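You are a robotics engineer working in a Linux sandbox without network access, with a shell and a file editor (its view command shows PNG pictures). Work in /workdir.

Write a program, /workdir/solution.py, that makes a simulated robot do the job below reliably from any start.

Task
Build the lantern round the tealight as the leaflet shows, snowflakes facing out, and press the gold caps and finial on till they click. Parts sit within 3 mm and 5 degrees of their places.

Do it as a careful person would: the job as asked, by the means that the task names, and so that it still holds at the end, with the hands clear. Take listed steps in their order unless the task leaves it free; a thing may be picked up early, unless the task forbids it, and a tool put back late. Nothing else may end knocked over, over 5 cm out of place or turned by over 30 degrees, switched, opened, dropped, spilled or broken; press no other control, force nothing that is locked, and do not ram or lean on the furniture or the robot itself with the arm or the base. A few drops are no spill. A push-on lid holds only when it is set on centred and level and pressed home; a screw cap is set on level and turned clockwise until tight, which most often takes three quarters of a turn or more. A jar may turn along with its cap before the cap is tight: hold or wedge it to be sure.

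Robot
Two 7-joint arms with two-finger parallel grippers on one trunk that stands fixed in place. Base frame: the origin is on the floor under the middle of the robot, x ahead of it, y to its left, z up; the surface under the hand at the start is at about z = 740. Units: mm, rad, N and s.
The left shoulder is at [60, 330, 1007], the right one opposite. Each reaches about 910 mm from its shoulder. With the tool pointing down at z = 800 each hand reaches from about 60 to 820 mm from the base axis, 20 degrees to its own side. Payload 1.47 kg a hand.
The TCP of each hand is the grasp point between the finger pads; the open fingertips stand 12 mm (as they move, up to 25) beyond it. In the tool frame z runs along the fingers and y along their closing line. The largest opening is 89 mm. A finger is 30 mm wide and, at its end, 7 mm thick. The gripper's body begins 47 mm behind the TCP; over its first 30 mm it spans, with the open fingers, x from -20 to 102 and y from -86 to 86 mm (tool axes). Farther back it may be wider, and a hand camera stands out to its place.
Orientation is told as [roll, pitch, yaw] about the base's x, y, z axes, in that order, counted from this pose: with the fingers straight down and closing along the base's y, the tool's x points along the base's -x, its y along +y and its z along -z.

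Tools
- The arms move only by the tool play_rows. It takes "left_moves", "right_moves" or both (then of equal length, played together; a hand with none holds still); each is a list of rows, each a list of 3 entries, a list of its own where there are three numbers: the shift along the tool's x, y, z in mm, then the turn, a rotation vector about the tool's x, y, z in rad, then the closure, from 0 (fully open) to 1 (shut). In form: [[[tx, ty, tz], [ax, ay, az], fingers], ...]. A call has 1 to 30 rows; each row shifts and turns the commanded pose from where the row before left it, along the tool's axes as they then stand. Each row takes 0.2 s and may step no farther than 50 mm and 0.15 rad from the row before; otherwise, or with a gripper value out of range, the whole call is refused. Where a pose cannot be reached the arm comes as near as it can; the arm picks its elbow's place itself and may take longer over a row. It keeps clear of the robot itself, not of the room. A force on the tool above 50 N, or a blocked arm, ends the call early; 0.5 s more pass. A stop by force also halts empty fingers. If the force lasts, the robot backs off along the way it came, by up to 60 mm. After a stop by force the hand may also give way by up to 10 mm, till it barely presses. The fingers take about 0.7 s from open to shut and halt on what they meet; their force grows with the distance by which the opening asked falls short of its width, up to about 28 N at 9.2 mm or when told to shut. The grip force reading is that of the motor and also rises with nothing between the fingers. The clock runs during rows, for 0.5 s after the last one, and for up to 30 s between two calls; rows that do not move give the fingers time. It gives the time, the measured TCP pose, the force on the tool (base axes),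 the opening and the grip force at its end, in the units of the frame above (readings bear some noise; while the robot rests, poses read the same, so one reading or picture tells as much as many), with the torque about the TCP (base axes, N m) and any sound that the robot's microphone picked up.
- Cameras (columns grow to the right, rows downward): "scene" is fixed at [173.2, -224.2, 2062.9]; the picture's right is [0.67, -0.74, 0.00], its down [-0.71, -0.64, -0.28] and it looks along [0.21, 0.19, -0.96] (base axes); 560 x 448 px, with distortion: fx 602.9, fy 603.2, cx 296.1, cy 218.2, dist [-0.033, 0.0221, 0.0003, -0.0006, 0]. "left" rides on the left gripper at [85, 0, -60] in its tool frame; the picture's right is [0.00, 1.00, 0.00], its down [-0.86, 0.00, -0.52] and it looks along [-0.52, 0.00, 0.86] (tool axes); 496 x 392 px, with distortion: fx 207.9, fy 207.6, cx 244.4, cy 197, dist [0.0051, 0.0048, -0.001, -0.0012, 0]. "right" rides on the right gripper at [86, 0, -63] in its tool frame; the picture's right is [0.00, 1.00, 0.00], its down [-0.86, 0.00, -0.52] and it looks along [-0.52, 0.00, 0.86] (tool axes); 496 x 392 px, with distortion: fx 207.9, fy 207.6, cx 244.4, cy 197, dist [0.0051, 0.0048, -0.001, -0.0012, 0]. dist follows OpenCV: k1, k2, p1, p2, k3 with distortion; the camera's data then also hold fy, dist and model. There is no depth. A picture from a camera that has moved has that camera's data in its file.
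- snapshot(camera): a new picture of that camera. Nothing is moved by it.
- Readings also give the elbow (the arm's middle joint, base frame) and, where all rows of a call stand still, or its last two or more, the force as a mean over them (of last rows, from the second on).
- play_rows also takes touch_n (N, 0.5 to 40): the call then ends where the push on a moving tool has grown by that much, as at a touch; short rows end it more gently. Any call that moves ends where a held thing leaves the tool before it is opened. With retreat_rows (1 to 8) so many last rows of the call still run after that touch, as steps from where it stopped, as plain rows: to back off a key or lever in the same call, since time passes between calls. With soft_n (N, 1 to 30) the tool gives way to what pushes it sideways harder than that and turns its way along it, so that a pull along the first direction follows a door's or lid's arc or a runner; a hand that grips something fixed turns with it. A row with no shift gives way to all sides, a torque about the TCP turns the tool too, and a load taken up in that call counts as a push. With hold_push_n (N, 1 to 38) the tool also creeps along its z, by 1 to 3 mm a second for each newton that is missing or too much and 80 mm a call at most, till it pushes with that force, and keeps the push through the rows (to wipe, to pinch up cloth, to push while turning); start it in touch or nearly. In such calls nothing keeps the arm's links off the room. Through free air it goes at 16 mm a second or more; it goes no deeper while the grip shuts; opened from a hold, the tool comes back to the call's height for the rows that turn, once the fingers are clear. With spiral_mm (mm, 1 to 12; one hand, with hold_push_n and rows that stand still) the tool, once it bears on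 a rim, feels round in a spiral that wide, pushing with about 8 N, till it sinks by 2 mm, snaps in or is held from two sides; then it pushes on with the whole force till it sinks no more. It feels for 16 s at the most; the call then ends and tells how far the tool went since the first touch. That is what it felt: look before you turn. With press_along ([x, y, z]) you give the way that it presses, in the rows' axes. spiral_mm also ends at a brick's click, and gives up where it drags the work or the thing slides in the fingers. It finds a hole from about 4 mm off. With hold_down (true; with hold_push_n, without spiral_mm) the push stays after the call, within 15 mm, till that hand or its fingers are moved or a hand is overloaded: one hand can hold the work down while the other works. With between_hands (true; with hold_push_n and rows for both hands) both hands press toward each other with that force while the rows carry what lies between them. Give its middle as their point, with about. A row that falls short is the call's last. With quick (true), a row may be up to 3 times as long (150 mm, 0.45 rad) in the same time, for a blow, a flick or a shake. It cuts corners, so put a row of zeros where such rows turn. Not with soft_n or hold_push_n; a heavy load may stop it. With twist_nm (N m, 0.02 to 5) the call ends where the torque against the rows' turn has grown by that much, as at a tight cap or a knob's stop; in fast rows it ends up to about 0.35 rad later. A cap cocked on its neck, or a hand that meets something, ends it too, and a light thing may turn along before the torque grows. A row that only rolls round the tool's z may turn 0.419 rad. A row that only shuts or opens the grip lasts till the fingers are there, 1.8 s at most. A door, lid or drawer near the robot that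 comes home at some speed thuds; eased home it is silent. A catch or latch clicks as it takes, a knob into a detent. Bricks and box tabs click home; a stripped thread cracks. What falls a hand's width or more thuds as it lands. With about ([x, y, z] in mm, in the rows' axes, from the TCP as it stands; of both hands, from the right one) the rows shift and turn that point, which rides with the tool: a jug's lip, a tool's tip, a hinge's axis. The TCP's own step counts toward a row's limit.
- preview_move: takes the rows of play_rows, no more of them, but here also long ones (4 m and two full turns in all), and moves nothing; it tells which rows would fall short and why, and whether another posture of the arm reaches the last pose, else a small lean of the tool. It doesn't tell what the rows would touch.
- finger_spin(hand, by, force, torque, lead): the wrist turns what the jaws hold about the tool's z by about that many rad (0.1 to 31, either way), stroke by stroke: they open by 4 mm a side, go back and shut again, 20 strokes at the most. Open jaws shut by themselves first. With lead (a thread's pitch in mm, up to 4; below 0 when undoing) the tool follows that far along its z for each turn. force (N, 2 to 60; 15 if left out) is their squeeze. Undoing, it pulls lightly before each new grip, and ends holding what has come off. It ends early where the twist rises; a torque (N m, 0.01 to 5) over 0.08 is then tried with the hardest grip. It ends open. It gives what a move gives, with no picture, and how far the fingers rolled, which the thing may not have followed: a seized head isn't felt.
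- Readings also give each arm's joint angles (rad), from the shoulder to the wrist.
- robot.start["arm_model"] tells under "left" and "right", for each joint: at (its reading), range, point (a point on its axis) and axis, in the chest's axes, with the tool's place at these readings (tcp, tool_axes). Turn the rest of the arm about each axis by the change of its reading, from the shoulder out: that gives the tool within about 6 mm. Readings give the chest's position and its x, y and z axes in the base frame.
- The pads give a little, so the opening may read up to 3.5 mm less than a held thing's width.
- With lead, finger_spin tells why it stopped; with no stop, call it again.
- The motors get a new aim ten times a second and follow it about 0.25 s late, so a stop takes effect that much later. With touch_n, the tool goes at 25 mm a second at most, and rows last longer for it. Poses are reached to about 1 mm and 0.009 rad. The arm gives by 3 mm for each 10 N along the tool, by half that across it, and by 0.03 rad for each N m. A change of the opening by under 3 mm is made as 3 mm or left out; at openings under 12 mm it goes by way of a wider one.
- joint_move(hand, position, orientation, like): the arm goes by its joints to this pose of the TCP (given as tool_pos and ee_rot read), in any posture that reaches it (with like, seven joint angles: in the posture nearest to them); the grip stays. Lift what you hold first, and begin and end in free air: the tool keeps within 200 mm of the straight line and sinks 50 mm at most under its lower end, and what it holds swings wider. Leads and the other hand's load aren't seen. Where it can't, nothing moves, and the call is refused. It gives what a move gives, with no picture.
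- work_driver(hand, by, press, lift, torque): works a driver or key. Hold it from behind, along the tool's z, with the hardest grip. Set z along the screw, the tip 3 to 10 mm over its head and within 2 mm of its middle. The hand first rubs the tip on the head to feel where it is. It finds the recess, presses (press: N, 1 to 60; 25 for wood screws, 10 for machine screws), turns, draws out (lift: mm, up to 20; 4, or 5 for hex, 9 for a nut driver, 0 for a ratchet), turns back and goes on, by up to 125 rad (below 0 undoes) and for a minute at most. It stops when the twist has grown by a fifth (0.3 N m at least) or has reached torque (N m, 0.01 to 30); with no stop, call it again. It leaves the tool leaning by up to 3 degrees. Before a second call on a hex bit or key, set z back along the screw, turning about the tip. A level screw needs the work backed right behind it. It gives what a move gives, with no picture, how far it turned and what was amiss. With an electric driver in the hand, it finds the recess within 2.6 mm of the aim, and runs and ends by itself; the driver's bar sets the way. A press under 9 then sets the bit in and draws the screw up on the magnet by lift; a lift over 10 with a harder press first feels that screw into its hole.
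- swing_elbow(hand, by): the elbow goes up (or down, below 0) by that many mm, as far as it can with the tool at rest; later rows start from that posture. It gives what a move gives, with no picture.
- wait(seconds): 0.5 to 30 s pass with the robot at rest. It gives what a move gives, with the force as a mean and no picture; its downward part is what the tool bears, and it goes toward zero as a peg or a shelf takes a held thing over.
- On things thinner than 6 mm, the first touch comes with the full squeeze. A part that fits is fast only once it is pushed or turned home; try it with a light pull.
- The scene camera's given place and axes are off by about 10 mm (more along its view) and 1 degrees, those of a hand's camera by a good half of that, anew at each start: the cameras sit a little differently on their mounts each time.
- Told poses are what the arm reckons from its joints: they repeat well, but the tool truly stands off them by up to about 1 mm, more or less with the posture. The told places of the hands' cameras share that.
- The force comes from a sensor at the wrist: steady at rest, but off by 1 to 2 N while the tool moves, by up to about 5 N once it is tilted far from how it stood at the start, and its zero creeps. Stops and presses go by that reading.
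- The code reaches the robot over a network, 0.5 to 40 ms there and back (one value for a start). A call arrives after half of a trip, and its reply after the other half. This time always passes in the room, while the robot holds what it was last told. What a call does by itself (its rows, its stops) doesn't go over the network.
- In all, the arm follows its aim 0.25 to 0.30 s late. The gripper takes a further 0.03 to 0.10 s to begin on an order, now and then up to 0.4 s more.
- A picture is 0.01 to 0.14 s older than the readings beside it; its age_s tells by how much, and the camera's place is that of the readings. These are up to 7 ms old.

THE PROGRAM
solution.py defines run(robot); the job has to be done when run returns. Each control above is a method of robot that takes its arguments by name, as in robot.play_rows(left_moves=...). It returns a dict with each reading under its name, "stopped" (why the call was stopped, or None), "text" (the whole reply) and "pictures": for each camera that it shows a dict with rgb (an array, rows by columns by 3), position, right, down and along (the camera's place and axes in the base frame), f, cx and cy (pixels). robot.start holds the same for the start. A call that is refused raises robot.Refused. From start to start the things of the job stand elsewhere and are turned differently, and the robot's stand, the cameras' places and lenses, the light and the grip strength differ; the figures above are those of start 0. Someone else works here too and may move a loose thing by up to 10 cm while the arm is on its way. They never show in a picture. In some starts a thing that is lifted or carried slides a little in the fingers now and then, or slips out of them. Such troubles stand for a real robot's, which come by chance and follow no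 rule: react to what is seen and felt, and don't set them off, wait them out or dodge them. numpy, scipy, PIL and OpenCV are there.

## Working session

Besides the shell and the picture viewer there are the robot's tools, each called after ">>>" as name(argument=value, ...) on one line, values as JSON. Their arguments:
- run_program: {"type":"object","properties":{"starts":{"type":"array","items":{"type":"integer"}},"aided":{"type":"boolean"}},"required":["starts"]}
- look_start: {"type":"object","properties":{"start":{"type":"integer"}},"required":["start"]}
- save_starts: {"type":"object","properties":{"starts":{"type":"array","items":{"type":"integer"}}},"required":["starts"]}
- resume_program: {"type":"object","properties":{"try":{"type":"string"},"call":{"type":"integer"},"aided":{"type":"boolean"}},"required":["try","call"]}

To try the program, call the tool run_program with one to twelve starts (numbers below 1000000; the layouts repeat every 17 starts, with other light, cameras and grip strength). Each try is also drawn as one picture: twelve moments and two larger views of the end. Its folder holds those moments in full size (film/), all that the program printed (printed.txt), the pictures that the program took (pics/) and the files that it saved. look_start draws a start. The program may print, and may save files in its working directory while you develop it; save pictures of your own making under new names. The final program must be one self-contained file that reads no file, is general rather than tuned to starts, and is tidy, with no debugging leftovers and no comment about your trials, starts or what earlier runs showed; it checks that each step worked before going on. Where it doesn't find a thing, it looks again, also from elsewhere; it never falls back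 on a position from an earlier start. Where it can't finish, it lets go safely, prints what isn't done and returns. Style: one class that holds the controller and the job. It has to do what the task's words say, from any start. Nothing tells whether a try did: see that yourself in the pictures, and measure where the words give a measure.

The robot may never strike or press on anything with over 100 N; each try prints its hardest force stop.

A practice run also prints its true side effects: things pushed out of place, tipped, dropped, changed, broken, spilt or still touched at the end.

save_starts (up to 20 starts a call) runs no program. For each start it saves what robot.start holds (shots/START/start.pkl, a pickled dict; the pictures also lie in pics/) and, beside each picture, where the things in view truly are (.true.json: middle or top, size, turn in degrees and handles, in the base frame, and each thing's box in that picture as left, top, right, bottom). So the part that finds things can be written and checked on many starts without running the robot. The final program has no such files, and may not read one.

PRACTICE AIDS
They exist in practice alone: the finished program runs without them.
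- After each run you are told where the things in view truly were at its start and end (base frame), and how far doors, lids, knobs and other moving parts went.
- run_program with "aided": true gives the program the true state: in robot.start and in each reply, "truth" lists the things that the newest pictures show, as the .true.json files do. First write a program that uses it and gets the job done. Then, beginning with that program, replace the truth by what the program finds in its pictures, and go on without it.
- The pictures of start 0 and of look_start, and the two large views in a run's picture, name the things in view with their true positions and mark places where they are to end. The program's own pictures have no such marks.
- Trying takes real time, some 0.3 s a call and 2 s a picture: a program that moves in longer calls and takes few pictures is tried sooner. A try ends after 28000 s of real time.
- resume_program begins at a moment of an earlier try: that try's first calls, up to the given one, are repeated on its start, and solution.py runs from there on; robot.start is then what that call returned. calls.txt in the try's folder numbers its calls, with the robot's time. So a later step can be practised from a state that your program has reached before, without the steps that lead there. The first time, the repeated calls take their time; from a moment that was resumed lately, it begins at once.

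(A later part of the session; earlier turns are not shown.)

View /workdir/pics/a.png

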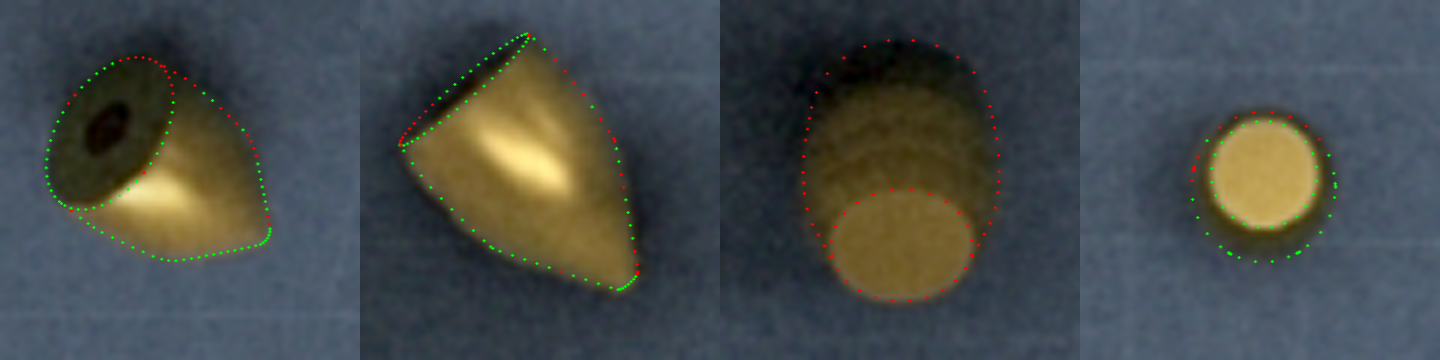

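```bash
cd /workdir; ls src dev; wc -l src/*.py; cat src/00_head.py src/10_geometry.py src/30_arm.py
```

```text
dev:
base.py
cal0.pkl
cals.pkl
collect.py
crop.py
data.py
kin.py
mk.sh
mock.py
stress.py
t.py
t1.py
t10.py
t2.py
t3.py
t4.py
t5.py
t6.py
t7.py
t8.py
t9.py
truth.py
view.py
vis.py

src:
00_head.py
10_geometry.py
30_arm.py
40_shapes.py
50_vision.py
60_control.py
70_seeing.py
80_planning.py
99_run.py
   32 src/00_head.py
  122 src/10_geometry.py
   98 src/30_arm.py
  155 src/40_shapes.py
  200 src/50_vision.py
  189 src/60_control.py
   74 src/70_seeing.py
   60 src/80_planning.py
    3 src/99_run.py
  933 total
"""Builds the snowflake lantern round its tealight with two arms.

Lengths are in mm, angles in rad and forces in N. A pose is a 4 x 4 matrix, and
so is a box: its columns are its three half edges and its middle.
"""
from itertools import product
from types import SimpleNamespace as Record

import cv2
import numpy as np
from numpy.linalg import inv, norm
from scipy.ndimage import gaussian_filter, gaussian_filter1d
from scipy.sparse.csgraph import dijkstra
from scipy.spatial import ConvexHull
from scipy.spatial.transform import Rotation

TABLE_HEIGHT = 740.0
MAT_THICKNESS = 8.0
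WIDEST = 88.8                               # opening of a gripper
SPARE = 14.0                                # how much wider than a part the fingers come in
BACK = 50.0                                 # how far they come in along a straight line
LIFT = 30.0                                 # how far a part is first lifted straight up
HOVER = 14.0                                # how far over its entry a part is looked at
CELL = 2.5                                  # grid of the colour maps
HIDDEN, OTHER, BLUE, WOOD, GOLD, GREEN, GREY, LIGHT = range(8)
EYE = np.eye(4)
DOWN = np.diag([-1.0, 1.0, -1.0, 1.0])      # the tool at roll, pitch and yaw of zero


class Trouble(Exception):
    """A step did not work out."""


# ---------------------------------------------------------------- geometry

def pose(place=(0, 0, 0), turn=(0, 0, 0)):
    """Poses from places and rotation vectors."""
    place, turn = np.broadcast_arrays(np.asarray(place, float), np.asarray(turn, float))
    result = np.tile(EYE, place.shape[:-1] + (1, 1))
    turns = Rotation.from_rotvec(turn.reshape(-1, 3).copy()).as_matrix()
    result[..., :3, :3] = turns.reshape(place.shape + (3,))
    result[..., :3, 3] = place
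    return result


def up(height):
    return pose(np.multiply.outer(height, (0, 0, 1)))


def yawed(angle):
    return pose(turn=np.multiply.outer(angle, (0, 0, 1)))


def pitched(angle):
    return pose(turn=np.multiply.outer(angle, (0, 1, 0)))


def round_about(count):
    """That many even turns about z."""
    return yawed(np.arange(count) * 2 * np.pi / count)


def turn_of(frame):
    """The rotation vectors of poses."""
    turns = Rotation.from_matrix(frame[..., :3, :3].reshape(-1, 3, 3))
    return turns.as_rotvec().reshape(frame.shape[:-2] + (3,))


def apply(frame, points):
    return points @ frame[:3, :3].T + frame[:3, 3]


def unit(vectors):
    return vectors / np.maximum(norm(vectors, axis=-1, keepdims=True), 1e-9)


def apart(first, second):
    """Distance and angle between poses."""
    step = inv(first) @ second
    return norm(step[..., :3, 3], axis=-1), norm(turn_of(step), axis=-1)


def between(first, second, count):
    """Poses in that many even steps from the first (left out) to the second."""
    step = inv(first) @ second
    shares = np.arange(1, count + 1)[:, None] / count
    return first @ pose(shares * step[:3, 3], shares * turn_of(step))


def box(x, y, z, margin=0.0):
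    """A box from its span along each axis; a lone number is half a span about zero."""
    spans = np.array([(-s, s) if np.isscalar(s) else sorted(s) for s in (x, y, z)], float)
    result = np.diag([*((spans[:, 1] - spans[:, 0]) / 2 + margin), 1.0])
    result[:3, 3] = spans.mean(1)
    return result


def grown(boxes, margin):
    result = np.array(boxes, float)
    result[..., :3, :3] *= 1 + margin / norm(result[..., :3, :3], axis=-2, keepdims=True)
    return result


def beam(start, end, half):
    """Boxes of square section between points."""
    along = (end - start) / 2
    side = unit(np.cross(along, (0.31, 0.93, 0.2)))
    result = np.tile(EYE, along.shape[:-1] + (1, 1))
    columns = half * side, half * unit(np.cross(along, side)), along, start + along
    result[..., :3, :] = np.stack(columns, -1)
    return result


def box_gaps(first, second):
    """Gaps between pairs of boxes along their best separating axes."""
    a, b = first[:, :3, :3].swapaxes(1, 2), second[:, :3, :3].swapaxes(1, 2)
    crossed = np.cross(a[:, :, None], b[:, None]).reshape(-1, 9, 3)
    axes = np.concatenate([a, b, crossed], 1)
    usable = norm(axes, axis=2) > 1e-6
    axes = unit(axes)
    gaps = (abs(axes @ (first - second)[:, :3, 3:])[..., 0]
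            - abs(axes @ first[:, :3, :3]).sum(2) - abs(axes @ second[:, :3, :3]).sum(2))
    return np.where(usable, gaps, -np.inf).max(1)


def clearance(moving, fixed, enough=15.0):
    """For each set of moving boxes, its least gap to the fixed ones (or to a set of its own)."""
    result = np.full(len(moving), float(enough))
    fixed = np.broadcast_to(fixed, (len(moving),) + fixed.shape[-3:])
    for at in range(0, len(moving), 200):
        a, b = moving[at:at + 200], fixed[at:at + 200]
        extent = abs(a[:, :, None, :3, :3]).sum(-1) + abs(b[:, None, :, :3, :3]).sum(-1)
        rough = (abs(a[:, :, None, :3, 3] - b[:, None, :, :3, 3]) - extent).max(-1)
        n, i, j = np.nonzero(rough < enough)
        np.minimum.at(result, at + n, box_gaps(a[n, i], b[n, j]))
    return result


def box_planes(boxes):
    """The outward face planes of boxes."""
    rows = inv(boxes)[:, :3]
    planes = np.concatenate([rows, -rows], 1) - (0, 0, 0, 1)
    return planes / norm(planes[..., :3], axis=-1, keepdims=True)


def blocked(points, eye, solids):
    """Which points lie in or behind any convex solid (given by its planes), seen from the eye."""
    near = solids[..., :3] @ points.T + solids[..., 3:] + 0.15
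    far = (solids[..., :3] @ eye + solids[..., 3])[..., None] + 0.15
    crossing = near / np.where(abs(near - far) < 1e-9, 1e-9, near - far)
    enter = np.where(near > 0, np.where(far > 0, 2, crossing), 0).max(1)
    leave = np.where((near <= 0) & (far > 0), crossing, 1).min(1)
    return (enter < leave).any(0)


# ---------------------------------------------------------------- arm and gripper

def fingertip(opening):
    """How far the fingertips stand beyond the TCP; they swing on links 55 mm long."""
    return np.sqrt(55.0 ** 2 - (opening / 2 - 8.9) ** 2) - 30.0


def finger_boxes(opening):
    tip, half = fingertip(opening), opening / 2
    knuckle_y = np.interp(opening, (0, 18, 38, WIDEST), (52, 60, 68, 86))
    knuckle_z = np.interp(opening, (0, 18, 38, WIDEST), (-40, -42, -48, -68))
    boxes = [box(8, knuckle_y, (-80, knuckle_z + 10), 2)]
    for side in (-1, 1):
        pad = side * half, side * (half + 7)
        boxes += [box(15, pad, (tip - 39, tip - 2)),
                  box(13, pad, (tip - 39, tip)),
                  box(11, (side * half, side * (half + 13)), (tip - 40, tip - 10)),
                  box(15, (side * half, side * (half + 19)), (-50, tip - 36)),
                  box(8, (side * half, side * (knuckle_y + half + 19) / 2),
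                      (-60, (knuckle_z + tip - 20) / 2))]
    return np.array(boxes)


def hand_boxes(opening):
    """Fingers, body, camera and wrist in the tool frame, the larger pieces with a margin."""
    body = [box((-27, 33), 55, (-80, -47), 3), box((-33, 35), 55, (-120, -80), 3),
            box((-39, 38), 55, (-165, -120), 5), box((-59, -30), 19, (-123, -79), 5),
            box((68, 113), 22, (-103, -55), 7), box((30, 105), 16, (-135, -85), 7),
            box(45, 45, (-295, -165), 8)]
    return np.concatenate([finger_boxes(opening), body])


def make_arm(model, start):
    """An arm's joints as twists in the base frame."""
    chest = pose(start["chest position"])
    chest[:3, :3] = np.transpose(start["chest axes"])
    points = apply(chest, np.array(model["point"], float))
    axes = unit(np.array(model["axis"], float) @ chest[:3, :3].T)
    twists = np.zeros((7, 4, 4))
    twists[:, :3, :3] = np.cross(axes[:, None], -np.eye(3))
    twists[:, :3, 3] = np.cross(points, axes)
    tool = pose(model["tcp"], Rotation.from_matrix(np.transpose(model["tool_axes"])).as_rotvec())
    low, high = np.transpose(model["range"])
    return Record(at=np.array(model["at"]), points=points, axes=axes, twists=twists,
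                  tool=chest @ tool, low=low, high=high)


def forward(arm, joints):
    """Tool poses, and the joints' points and axes, for rows of joint angles."""
    angle = (joints - arm.at)[..., None, None]
    frames = EYE + np.sin(angle) * arm.twists + (1 - np.cos(angle)) * (arm.twists @ arm.twists)
    for i in range(1, 7):
        frames[:, i] = frames[:, i - 1] @ frames[:, i]
    points = (frames[..., :3, :3] @ arm.points[..., None])[..., 0] + frames[..., :3, 3]
    axes = (frames[..., :3, :3] @ arm.axes[..., None])[..., 0]
    return frames[:, 6] @ arm.tool, points, axes


def postures(arm, tools):
    """Joint angles with the elbow on top for tool poses, and how awkward each posture is."""
    bent = np.array([[0.0, 0.1, 0.0, 1.5, 0.0, 1.3, 0.0]])
    joints = np.repeat(bent, len(tools), 0)
    wrist = tools[:, :3, 3] - 247 * tools[:, :3, 2] - arm.points[0]
    seed = forward(arm, bent)[0][0, :3, 3] - arm.points[0]
    bearing = np.arctan2(wrist[:, 1], wrist[:, 0]) - np.arctan2(seed[1], seed[0])
    joints[:, 0] = np.angle(np.exp(1j * bearing)) * arm.axes[0, 2]
    free, low = [0, 1, 3, 4, 5], np.maximum(arm.low + 0.1, (-9, -9, -9, 0.46, -9, -9, -9))
    missed = np.full(len(tools), np.inf)
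    busy = np.flatnonzero(norm(wrist, axis=1) < 740)
    for _ in range(30):
        now, points, axes = forward(arm, joints[busy])
        goal, along = tools[busy], now[:, None, :3, 2]
        error = np.c_[(goal - now)[:, :3, 3], 250 * (goal - now)[:, :3, 2]]
        slope = np.concatenate([np.cross(axes, now[:, None, :3, 3] - points),
                                250 * np.cross(axes, along)], 2)[:, free]
        missed[busy] = norm(error, axis=1)
        normal = slope @ slope.swapaxes(1, 2) + np.eye(5) * (4 + 20 * missed[busy, None, None])
        step = np.linalg.solve(normal, slope @ error[..., None])[..., 0]
        joints[busy[:, None], free] += np.clip(step, -0.5, 0.5)
        joints = np.clip(joints, low, arm.high - 0.1)
        busy = busy[missed[busy] > 0.02]
    rest = inv(forward(arm, joints)[0]) @ tools
    joints[:, 6] = np.arctan2(rest[:, 1, 0], rest[:, 0, 0]) * (arm.axes[6] @ arm.tool[:3, 2])
    strain = (np.maximum(0, 0.9 - joints[:, 3]) * 5 + np.maximum(0, 0.7 - joints[:, 5]) * 4
              + np.maximum(0, abs(joints[:, 6]) - 2.0) * 2
              + np.maximum(0, abs(joints[:, 4]) - 1.2) + np.maximum(0, joints[:, 3] - 2.6) * 4)
    fine = (missed < 0.3) & (joints[:, 5] > 0.25) & (abs(joints[:, 6]) < arm.high[6] - 0.35)
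    return joints, np.where(fine, strain, np.inf)


def arm_boxes(arm, joints, carried):
    """Boxes of the links and of what the wrist carries, for rows of joint angles."""
    tools, points, _ = forward(arm, joints)
    elbow, wrist = points[:, 3], points[:, 5]
    links = [beam(points[:, 1], elbow, 65), beam(elbow, wrist + 45 * unit(wrist - elbow), 58)]
    return np.concatenate([tools[:, None] @ carried, np.stack(links, 1)], 1)
```

```bash
cd /workdir; cat src/40_shapes.py src/50_vision.py
```

```text
# ---------------------------------------------------------------- the parts

def lathe(profile, sides=24, at=(0, 0)):
    """Corners of a round solid, or with four sides a square one, from (half width, z) pairs."""
    angles = (np.arange(sides) + 0.5) * 2 * np.pi / sides
    ring = np.c_[np.cos(angles), np.sin(angles)] / np.cos(np.pi / sides) ** (1 if sides == 4 else 0.7)
    return np.array([(*(half * spoke + at), z) for half, z in profile for spoke in ring])


def corners(block):
    return apply(block, np.array(list(product((-1.0, 1.0), repeat=3))))


def make_shape(solids, marks=(), spacing=4.0):
    """Points along the edges of convex solids, and along loops drawn on faces that look up."""
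    edges, planes = [], []
    for points in solids:
        hull = ConvexHull(points)
        planes.append(np.unique(hull.equations.round(5), axis=0))
        for face, (ends, neighbours) in enumerate(zip(hull.simplices, hull.neighbors)):
            for corner, other in enumerate(neighbours):
                normals = hull.equations[[face, other], :3]
                if face < other and normals[0] @ normals[1] < 0.9999:
                    edges.append((*points[np.delete(ends, corner)], normals))
    for loop in marks:
        edges += [(a, b, np.array([(0, 0, 1.0), (0, 0, -1.0)]))
                  for a, b in zip(loop, np.roll(loop, 1, 0))]
    samples = []
    for a, b, normals in edges:
        count = max(1, round(norm(b - a) / spacing))
        samples += [(a + (b - a) * (i + 0.5) / count, unit(b - a), *normals) for i in range(count)]
    samples = np.array(samples)
    return Record(points=samples[:, 0], along=samples[:, 1], normals=samples[:, 2:], planes=planes,
                  crease=(samples[:, 2] * samples[:, 3]).sum(1) < 0.75)


def make_grasps(width, spots, tilts, depths, sideways=(0,), turns=(0,), flips=(0,), extra=0.0):
    """Tool poses in a part's frame that pinch a spot of it along the part's y.

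    The tool leans by a tilt (degrees) from straight down; the spot lies a depth behind the
    fingertips and so far sideways on the pads.
    """
    grasps = []
    for spot, tilt, depth, side, turn, flip in product(spots, tilts, depths, sideways, turns, flips):
        tool = (yawed(np.radians(turn)) @ pose(spot) @ pitched(np.radians(tilt)) @ DOWN
                @ yawed(flip * np.pi) @ pose((-side, 0, depth - fingertip(width))))
        cost = extra + abs(tilt) / 30 + abs(side) / 8 + abs(spot[0]) / 30 + (max(depths) - depth) / 4
        grasps.append(Record(tool=tool, width=width, cost=cost))
    return grasps


def probes(colours, inside, outside=(), turns=1):
    """Points that show one of the colours if a part is there, and points that should not."""
    result = []
    for points, weight in ((inside, 1.0), (outside, -0.8)):
        points = [apply(turn, np.array(point, float)) for point in points for turn in round_about(turns)]
        result += [(colours, point, weight / len(points)) for point in points]
    return result


def both(*sizes):
    return [sign * size for size in sizes for sign in (1, -1)]


def make_kinds():
    """The kit. A part's frame has its origin in the middle of its foot and z up.

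    entry: how far above its seat a part first meets what guides it.
    """
    rods = list(product((46, -46), repeat=2))
    rib = np.vstack([lathe([(3.75, 0), (3.75, 92)], 4, (5.25, 5.25)), lathe([(3, 100)], 4, (6, 6))])
    face, beside = (list(product((-32, 0, 32), y, (24, 48, 80))) for y in ([0], [-14, 14]))
    base = Record(
        name="base", symmetry=round_about(4), rests=round_about(36)[:9],
        probes=probes([WOOD], [(54, 54, 16), (54, 0, 16), (34, 0, 16), (8, 8, 16)],
                      [(72, y, 16) for y in (-45, 0, 45)], 4),
        shape=make_shape([lathe([(62, 0), (62, 16)], 4)],
                         [lathe([(20, 22)]), lathe([(24, 22)])], 6),
        boxes=[box(62, 62, (0, 16)), box(24, 24, (16, 22))]
        + [pose((x, y, 0)) @ box(2.5, 2.5, (16, 132)) for x, y in rods])
    tealight = Record(
        name="tealight", symmetry=round_about(24), entry=6, rests=EYE[None],
        probes=probes([LIGHT], [(13, 0, 16)], [(29, 0, 16)], 8) + probes([GOLD, WOOD], [(0, 0, 24)]),
        shape=make_shape([lathe([(19, 0), (19, 17.5)])]),
        boxes=[box(19, 19, (0, 17.5)), box(4, 4, (17.5, 34))],
        grasps=make_grasps(38, [(0, 0, 13)], [0] + both(8, 16), [4.5, 3], [0] + both(6)))
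    post = Record(
        name="post", symmetry=round_about(4), entry=116, rests=round_about(12)[:3],
        probes=probes([GREY], [(5, 5, z) for z in (16, 48, 80)], [(20, 0, z) for z in (16, 48, 80)], 4),
        shape=make_shape([apply(turn, rib) for turn in round_about(4)] + [corners(box(4.5, 4.5, (0, 100)))],
                         [lathe([(2.9, 100)], 4)], 4),
        boxes=[box(9, 9, (0, 100))],
        grasps=make_grasps(18, [(0, 0, 86)], [0] + both(15, 30, 45), [14])
        + make_grasps(18, [(0, 0, 80)], both(60, 75, 90), [12, 6]))
    panel = Record(
        name="panel", symmetry=EYE[None], entry=100, rests=round_about(36)[:18],
        probes=probes([GREEN, GREY], face, beside) + probes([GREEN], face, beside),
        shape=make_shape([corners(box(40, 1, (0, 100)))], [], 5),
        boxes=[box(40, 1, (0, 100))],
        grasps=make_grasps(2, [(x, 0, 88) for x in [0] + both(14, 28)],
                           [0] + both(12, 24, 36, 48, 60, 75), [12], flips=(0, 1))
        + make_grasps(2, [(x, 0, 12) for x in both(25)], both(100, 135), [12], flips=(0, 1)))
    frame = Record(
        name="crown frame", symmetry=round_about(4), entry=16, rests=up(6) @ round_about(36)[:9],
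        probes=probes([WOOD], [(52, y, 6) for y in (-30, 0, 30)] + [(54, 54, 6), (39, 0, 6)],
                      [(20, 20, 6), (20, 0, 6), (68, 40, 6), (68, -40, 6)], 4),
        shape=make_shape([lathe([(59, 0), (59, 6)], 4)],
                         [lathe([(33, 6)], 4)] + [lathe([(3.3, 6)], 4, at) for at in rods], 6),
        boxes=list(round_about(4) @ box(59, (33, 59), (0, 6))),
        grasps=make_grasps(26, [(0, 46, 3)], [0] + both(10), [6, 2.5], flips=(0, 1)))
    cap = Record(
        name="cap", symmetry=round_about(24), entry=10, rests=EYE[None],
        probes=probes([GOLD], [(3, 0, 4)], [(22, 0, 4)], 8),
        shape=make_shape([lathe([(8, 0), (8, 10), (5.4, 16)])], [], 2.5),
        boxes=[box(8, 8, (0, 16))],
        grasps=make_grasps(16, [(0, 0, 8)], [0] + both(10, 20, 30, 70, 80, 90, 100), [5.5, 4],
                           [0] + both(5, 10)))
    roof = Record(
        name="roof", symmetry=round_about(4), entry=6, rests=round_about(24)[:6],
        probes=probes([GREEN], [(31, 31, 8), (25, 0, 16), (5, 0, 40)],
                      [(46, 20, 8), (46, -20, 8), (32, 0, 40)], 4),
        shape=make_shape([lathe([(37, 6), (37, 8.5), (12, 30)], 4), lathe([(11, 30), (11, 46)]),
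                          lathe([(30.5, 0), (32.5, 6)], 4)]),
        boxes=[box(37, 37, (0, 12)), box(28, 28, (12, 20)), box(18, 18, (20, 28)),
               box(11, 11, (28, 46)), box(2.5, 2.5, (46, 53))],
        grasps=make_grasps(22, [(0, 0, 39)], [0] + both(10, 20), [7, 4.5], [0] + both(6)))
    finial = Record(
        name="finial", symmetry=round_about(24), entry=7,
        shape=make_shape([lathe([(8, 0), (10, 6), (10, 12), (6, 22), (1, 28)])], [], 2.5),
        boxes=[box(10, 10, (0, 16)), box(6, 6, (16, 28))],
        grasps=make_grasps(20, [(0, 0, 9)], [0] + both(15, 30, 60, 70, 80, 90, 100, 110), [7, 5],
                           [0] + both(5, 9)))
    kinds = base, tealight, post, panel, frame, cap, roof, finial
    for kind in kinds:
        kind.boxes = np.array(kind.boxes)
        kind.middle = (kind.shape.points.min(0) + kind.shape.points.max(0)) / 2
    for kind in kinds[1:]:
        kind.tools = np.array([grasp.tool for grasp in kind.grasps])
        kind.costs = np.array([grasp.cost for grasp in kind.grasps])
        kind.width = kind.grasps[0].width
    return kinds


BASE, TEALIGHT, POST, PANEL, FRAME, CAP, ROOF, FINIAL = make_kinds()

# The leaflet's steps: a kind of part and its seats in the base's frame.
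STEPS = [(TEALIGHT, [up(16)]),
         (POST, round_about(4) @ pose((46, 46, 16))),
         (PANEL, round_about(4) @ pose((0, 46, 16))),
         (FRAME, [up(116)]),
         (CAP, round_about(4) @ pose((46, 46, 122))),
         (ROOF, [up(116)]),
         (FINIAL, [up(162)])]


# ---------------------------------------------------------------- fitting shapes to pictures

def link(value, shift=0.0, turn=0.0):
    """A pose in a chain, which a fit may change by about that much along and about its axes."""
    sigma = np.r_[np.ones(3) * shift, np.ones(3) * turn]
    return Record(pose=value, prior=value, sigma=sigma, spread=sigma)


def chained(chain):
    result = EYE
    for part in chain:
        result = result @ part.pose
    return result


def project(view, points):
    """Pixels of points given in the camera's frame."""
    x, y = (points[..., i] / np.maximum(points[..., 2], 1.0) for i in (0, 1))
    k1, k2, p1, p2, k3 = view.distortion
    r2 = np.minimum(x * x + y * y, 4.0)
    gain = 1 + r2 * (k1 + r2 * (k2 + r2 * k3))
    bent = (x * gain + 2 * p1 * x * y + p2 * (r2 + 2 * x * x),
            y * gain + 2 * p2 * x * y + p1 * (r2 + 2 * y * y))
    return np.stack(bent, -1) * view.focal + view.centre


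def in_picture(view, pixels, rim=4):
    return ((pixels > rim) & (pixels < np.array(view.image.shape[1::-1]) - 1 - rim)).all(-1)


def sample(image, pixels):
    """An image's values at pixels, which come as rows by columns by two."""
    return cv2.remap(image, pixels.astype(np.float32), None, cv2.INTER_CUBIC,
                     borderMode=cv2.BORDER_REPLICATE)


def outline(view, shape, placed, covers):
    """The edge points of a shape that the view shows; covers are boxes in the camera's frame."""
    eye = inv(placed)[:3, 3]
    facing = (shape.normals * (eye - shape.points)[:, None]).sum(-1) > 0
    shown = np.flatnonzero((facing[:, 0] != facing[:, 1]) | (facing.all(1) & shape.crease))
    for planes in shape.planes:
        shown = shown[~blocked(shape.points[shown], eye, planes[None])]
    points = apply(placed, shape.points[shown])
    keep = (points[:, 2] > 20) & in_picture(view, project(view, points))
    return shown[keep & ~blocked(points, np.zeros(3), box_planes(covers))]


def nearest_edges(view, pixels, normals, reach):
    """For each pixel, the offset along its normal to a clear edge, and that edge's contrast."""
    steps = np.arange(-reach - 2, reach + 2.01, 0.5)
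    line = pixels[:, None] + steps[:, None] * normals[:, None]
    tangent = (normals[:, ::-1] * (1, -1))[:, None]
    profile = sum(sample(view.image, line + k * tangent) for k in (-1, 0, 1)).clip(0) / 3
    slopes = gaussian_filter1d(profile, 1.2, axis=1, order=1, mode="nearest")
    level = gaussian_filter1d(profile, 2.5, axis=1, mode="nearest")
    slope = norm(slopes, axis=2)
    contrast = norm(slopes / (level + 0.004) ** 0.55, axis=2)[:, 1:-1]
    peak = ((slope[:, 1:-1] >= slope[:, :-2]) & (slope[:, 1:-1] > slope[:, 2:])
            & (abs(steps[1:-1]) <= reach))
    score = peak * contrast * np.exp(-0.5 * (steps[1:-1] / (0.8 * reach)) ** 2)
    rows, best = np.arange(len(pixels)), score.argmax(1)
    a, b, c = (slope[rows, best + k] for k in (0, 1, 2))
    offset = steps[best + 1] + 0.25 * (a - c) / np.minimum(a - 2 * b + c, -1e-9)
    return offset, (peak * contrast)[rows, best]


def edge_equations(sight, free, reach):
    """Edge offsets of one sight, their weights, and their slopes against the free links."""
    view, shape, placed = sight.view, sight.shape, chained(sight.chain)
    shown = outline(view, shape, placed, sight.covers)
    slopes = np.zeros((len(shown), len(free), 6))
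    if not len(shown):
        return np.zeros(0), np.zeros(0), slopes
    points = apply(placed, shape.points[shown])
    pixels = project(view, points)
    ahead = project(view, points + 0.1 * shape.along[shown] @ placed[:3, :3].T)
    normals = unit(ahead - pixels)[:, ::-1] * (1, -1)
    offset, contrast = nearest_edges(view, pixels, normals, reach)
    pull = np.stack([((project(view, points + 0.01 * axis) - pixels) * normals).sum(1) / 0.01
                     for axis in np.eye(3)], 1)
    frame = EYE
    for part in sight.chain:
        frame = frame @ part.pose
        if id(part) in free:
            local = pull @ frame[:3, :3]
            slopes[:, list(free).index(id(part))] = (
                np.c_[local, np.cross(apply(inv(frame), points), local)] * part.sigma)
    return offset, np.clip((contrast - 0.015) / 0.04, 0, 1), slopes


def fit(sights, reaches=(6, 4, 3, 2, 2)):
    """Moves the links of the sights' chains till the shapes' edges lie on the pictures' edges.

    Each sight is told its support: for each shown edge point, whether an edge is there.
    """
    free = {id(part): part for sight in sights for part in sight.chain if part.sigma.any()}
    for reach in reaches:
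        equations = [edge_equations(sight, free, reach) for sight in sights]
        offset, weight, slopes = (np.concatenate(column) for column in zip(*equations))
        slopes = slopes.reshape(len(offset), 6 * len(free))
        moved = np.array([inv(part.prior) @ part.pose for part in free.values()])
        sigma = np.array([part.sigma for part in free.values()])
        moved = (np.c_[moved[:, :3, 3], turn_of(moved)] / np.maximum(sigma, 1e-9)) * (sigma > 0)
        step = np.zeros(slopes.shape[1])
        for scale in reach / np.array([1.5, 2.5, 4, 5, 5]):
            robust = weight / (1 + ((offset - slopes @ step) / scale) ** 2) ** 2 / 0.6 ** 2
            normal = slopes.T @ (slopes * robust[:, None]) + np.eye(len(step))
            step = np.linalg.solve(normal, slopes.T @ (robust * offset) - moved.ravel())
        for part, change in zip(free.values(), step.reshape(-1, 6) * sigma):
            part.pose = part.pose @ pose(change[:3], change[3:])
    for part, spread in zip(free.values(), np.sqrt(np.diag(inv(normal))).reshape(-1, 6) * sigma):
        part.spread = spread
    for sight, (offset, weight, slopes) in zip(sights, equations):
        miss = offset - slopes.reshape(len(offset), len(step)) @ step
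        sight.support = (weight > 0) & (abs(miss) < 0.8)


def world_chain(view):
    """The links from a view's camera to the base frame; the told pose may be a little off."""
    return [view.hand.camera, link(EYE, 0.5, 0.002), link(inv(view.tool))]


def support(sights):
    """The share of the shown edge points at which the pictures have an edge."""
    found = np.concatenate([sight.support for sight in sights])
    return found.sum() / (len(found) + 4)


# ---------------------------------------------------------------- colours

def table_colour(views):
    """The colour of the bright, plain table top in these views."""
    pixels = np.concatenate([view.image[:230:3, ::3].reshape(-1, 3) for view in views])
    logs = np.log(pixels + 1e-3)
    level = logs.mean(1)
    plain = abs(logs - level[:, None]).max(1) < 0.3
    return np.median(pixels[plain & (level > np.percentile(level, 60))], 0)


def colours_of(view):
    """A colour class for each pixel; those behind the robot are hidden."""
    if view.colours is None:
        red, green, blue = cv2.split(cv2.GaussianBlur(view.image, (0, 0), 0.7) / view.hand.white + 0.004)
        warm, cold = np.log(red / green), np.log(blue / green)
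        plain = (abs(warm) < 0.2) & (abs(cold) < 0.2)
        classes = np.select(
            [plain & (green > 0.58), plain, (warm < -0.25) & (cold > 0.28), warm < -0.35,
             (warm > 0.05) & (cold < -0.85), (warm > 0.12) & (cold < -0.25)],
            [LIGHT, GREY, BLUE, GREEN, GOLD, WOOD], OTHER).astype(np.uint8)
        rows, columns = np.mgrid[2:classes.shape[0]:4, 2:classes.shape[1]:4]
        rays = np.c_[(np.c_[columns.ravel(), rows.ravel()] - view.centre) / view.focal, np.ones(rows.size)]
        bodies = box_planes(chained(world_chain(view)) @ view.bodies)
        hidden = blocked(400 * rays, np.zeros(3), bodies).reshape(rows.shape).astype(np.uint8)
        hidden = cv2.resize(cv2.dilate(hidden, None), classes.shape[::-1], interpolation=cv2.INTER_NEAREST)
        view.colours = np.where(hidden, HIDDEN, classes).astype(np.uint8)
    return view.colours


def votes(views, points):
    """For each colour class and each of a grid of points, the share of the views that see it there."""
    counts = np.zeros((8,) + points.shape[:2], np.float32)
    for view in views:
        seen = apply(chained(world_chain(view)), points)
        pixels = np.where(seen[..., 2:] > 20, project(view, seen), -9).astype(np.float32)
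        classes = cv2.remap(colours_of(view), pixels, None, cv2.INTER_NEAREST, borderValue=HIDDEN)
        counts += classes == np.arange(8)[:, None, None]
    return counts / (counts[1:].sum(0) + 0.5)


class ColourMaps(dict):
    """Colour votes over a level rectangle, worked out for each height that is asked for."""

    def __init__(self, views, middle, half):
        self.views = views
        axes = [np.arange(m - h, m + h, CELL) for m, h in zip(middle, half)]
        self.grid = np.stack(np.meshgrid(*axes, [0.0], indexing="ij"), -1)[:, :, 0]

    def __missing__(self, height):
        self[height] = votes(self.views, self.grid + (0, 0, height))
        return self[height]

    def peaks(self, kind, rests, ground, count, spacing, allowed=True):
        """The poses at which a part's probes agree best with the colours, and their scores."""
        scores = np.zeros((len(rests),) + self.grid.shape[:2], np.float32)
        for (score, rest), (colours, point, weight) in product(zip(scores, rests), kind.probes):
            x, y, z = apply(rest, point)
            layer = self[4 * round((ground + z) / 4)][colours].sum(0)
            score += weight * cv2.warpAffine(
                layer, np.float32([[1, 0, -y / CELL], [0, 1, -x / CELL]]), layer.shape[::-1])
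        scores = gaussian_filter(scores, (0, 1, 1))
        best, found = scores.max(0) * allowed, []
        while len(found) < count and best.max() > 0.1:
            at = np.unravel_index(best.argmax(), best.shape)
            rest = rests[scores[:, at[0], at[1]].argmax()]
            found.append((pose(self.grid[at] + (0, 0, ground)) @ rest, best[at]))
            best[norm(self.grid - self.grid[at], axis=2) < spacing] = 0
        return found
```

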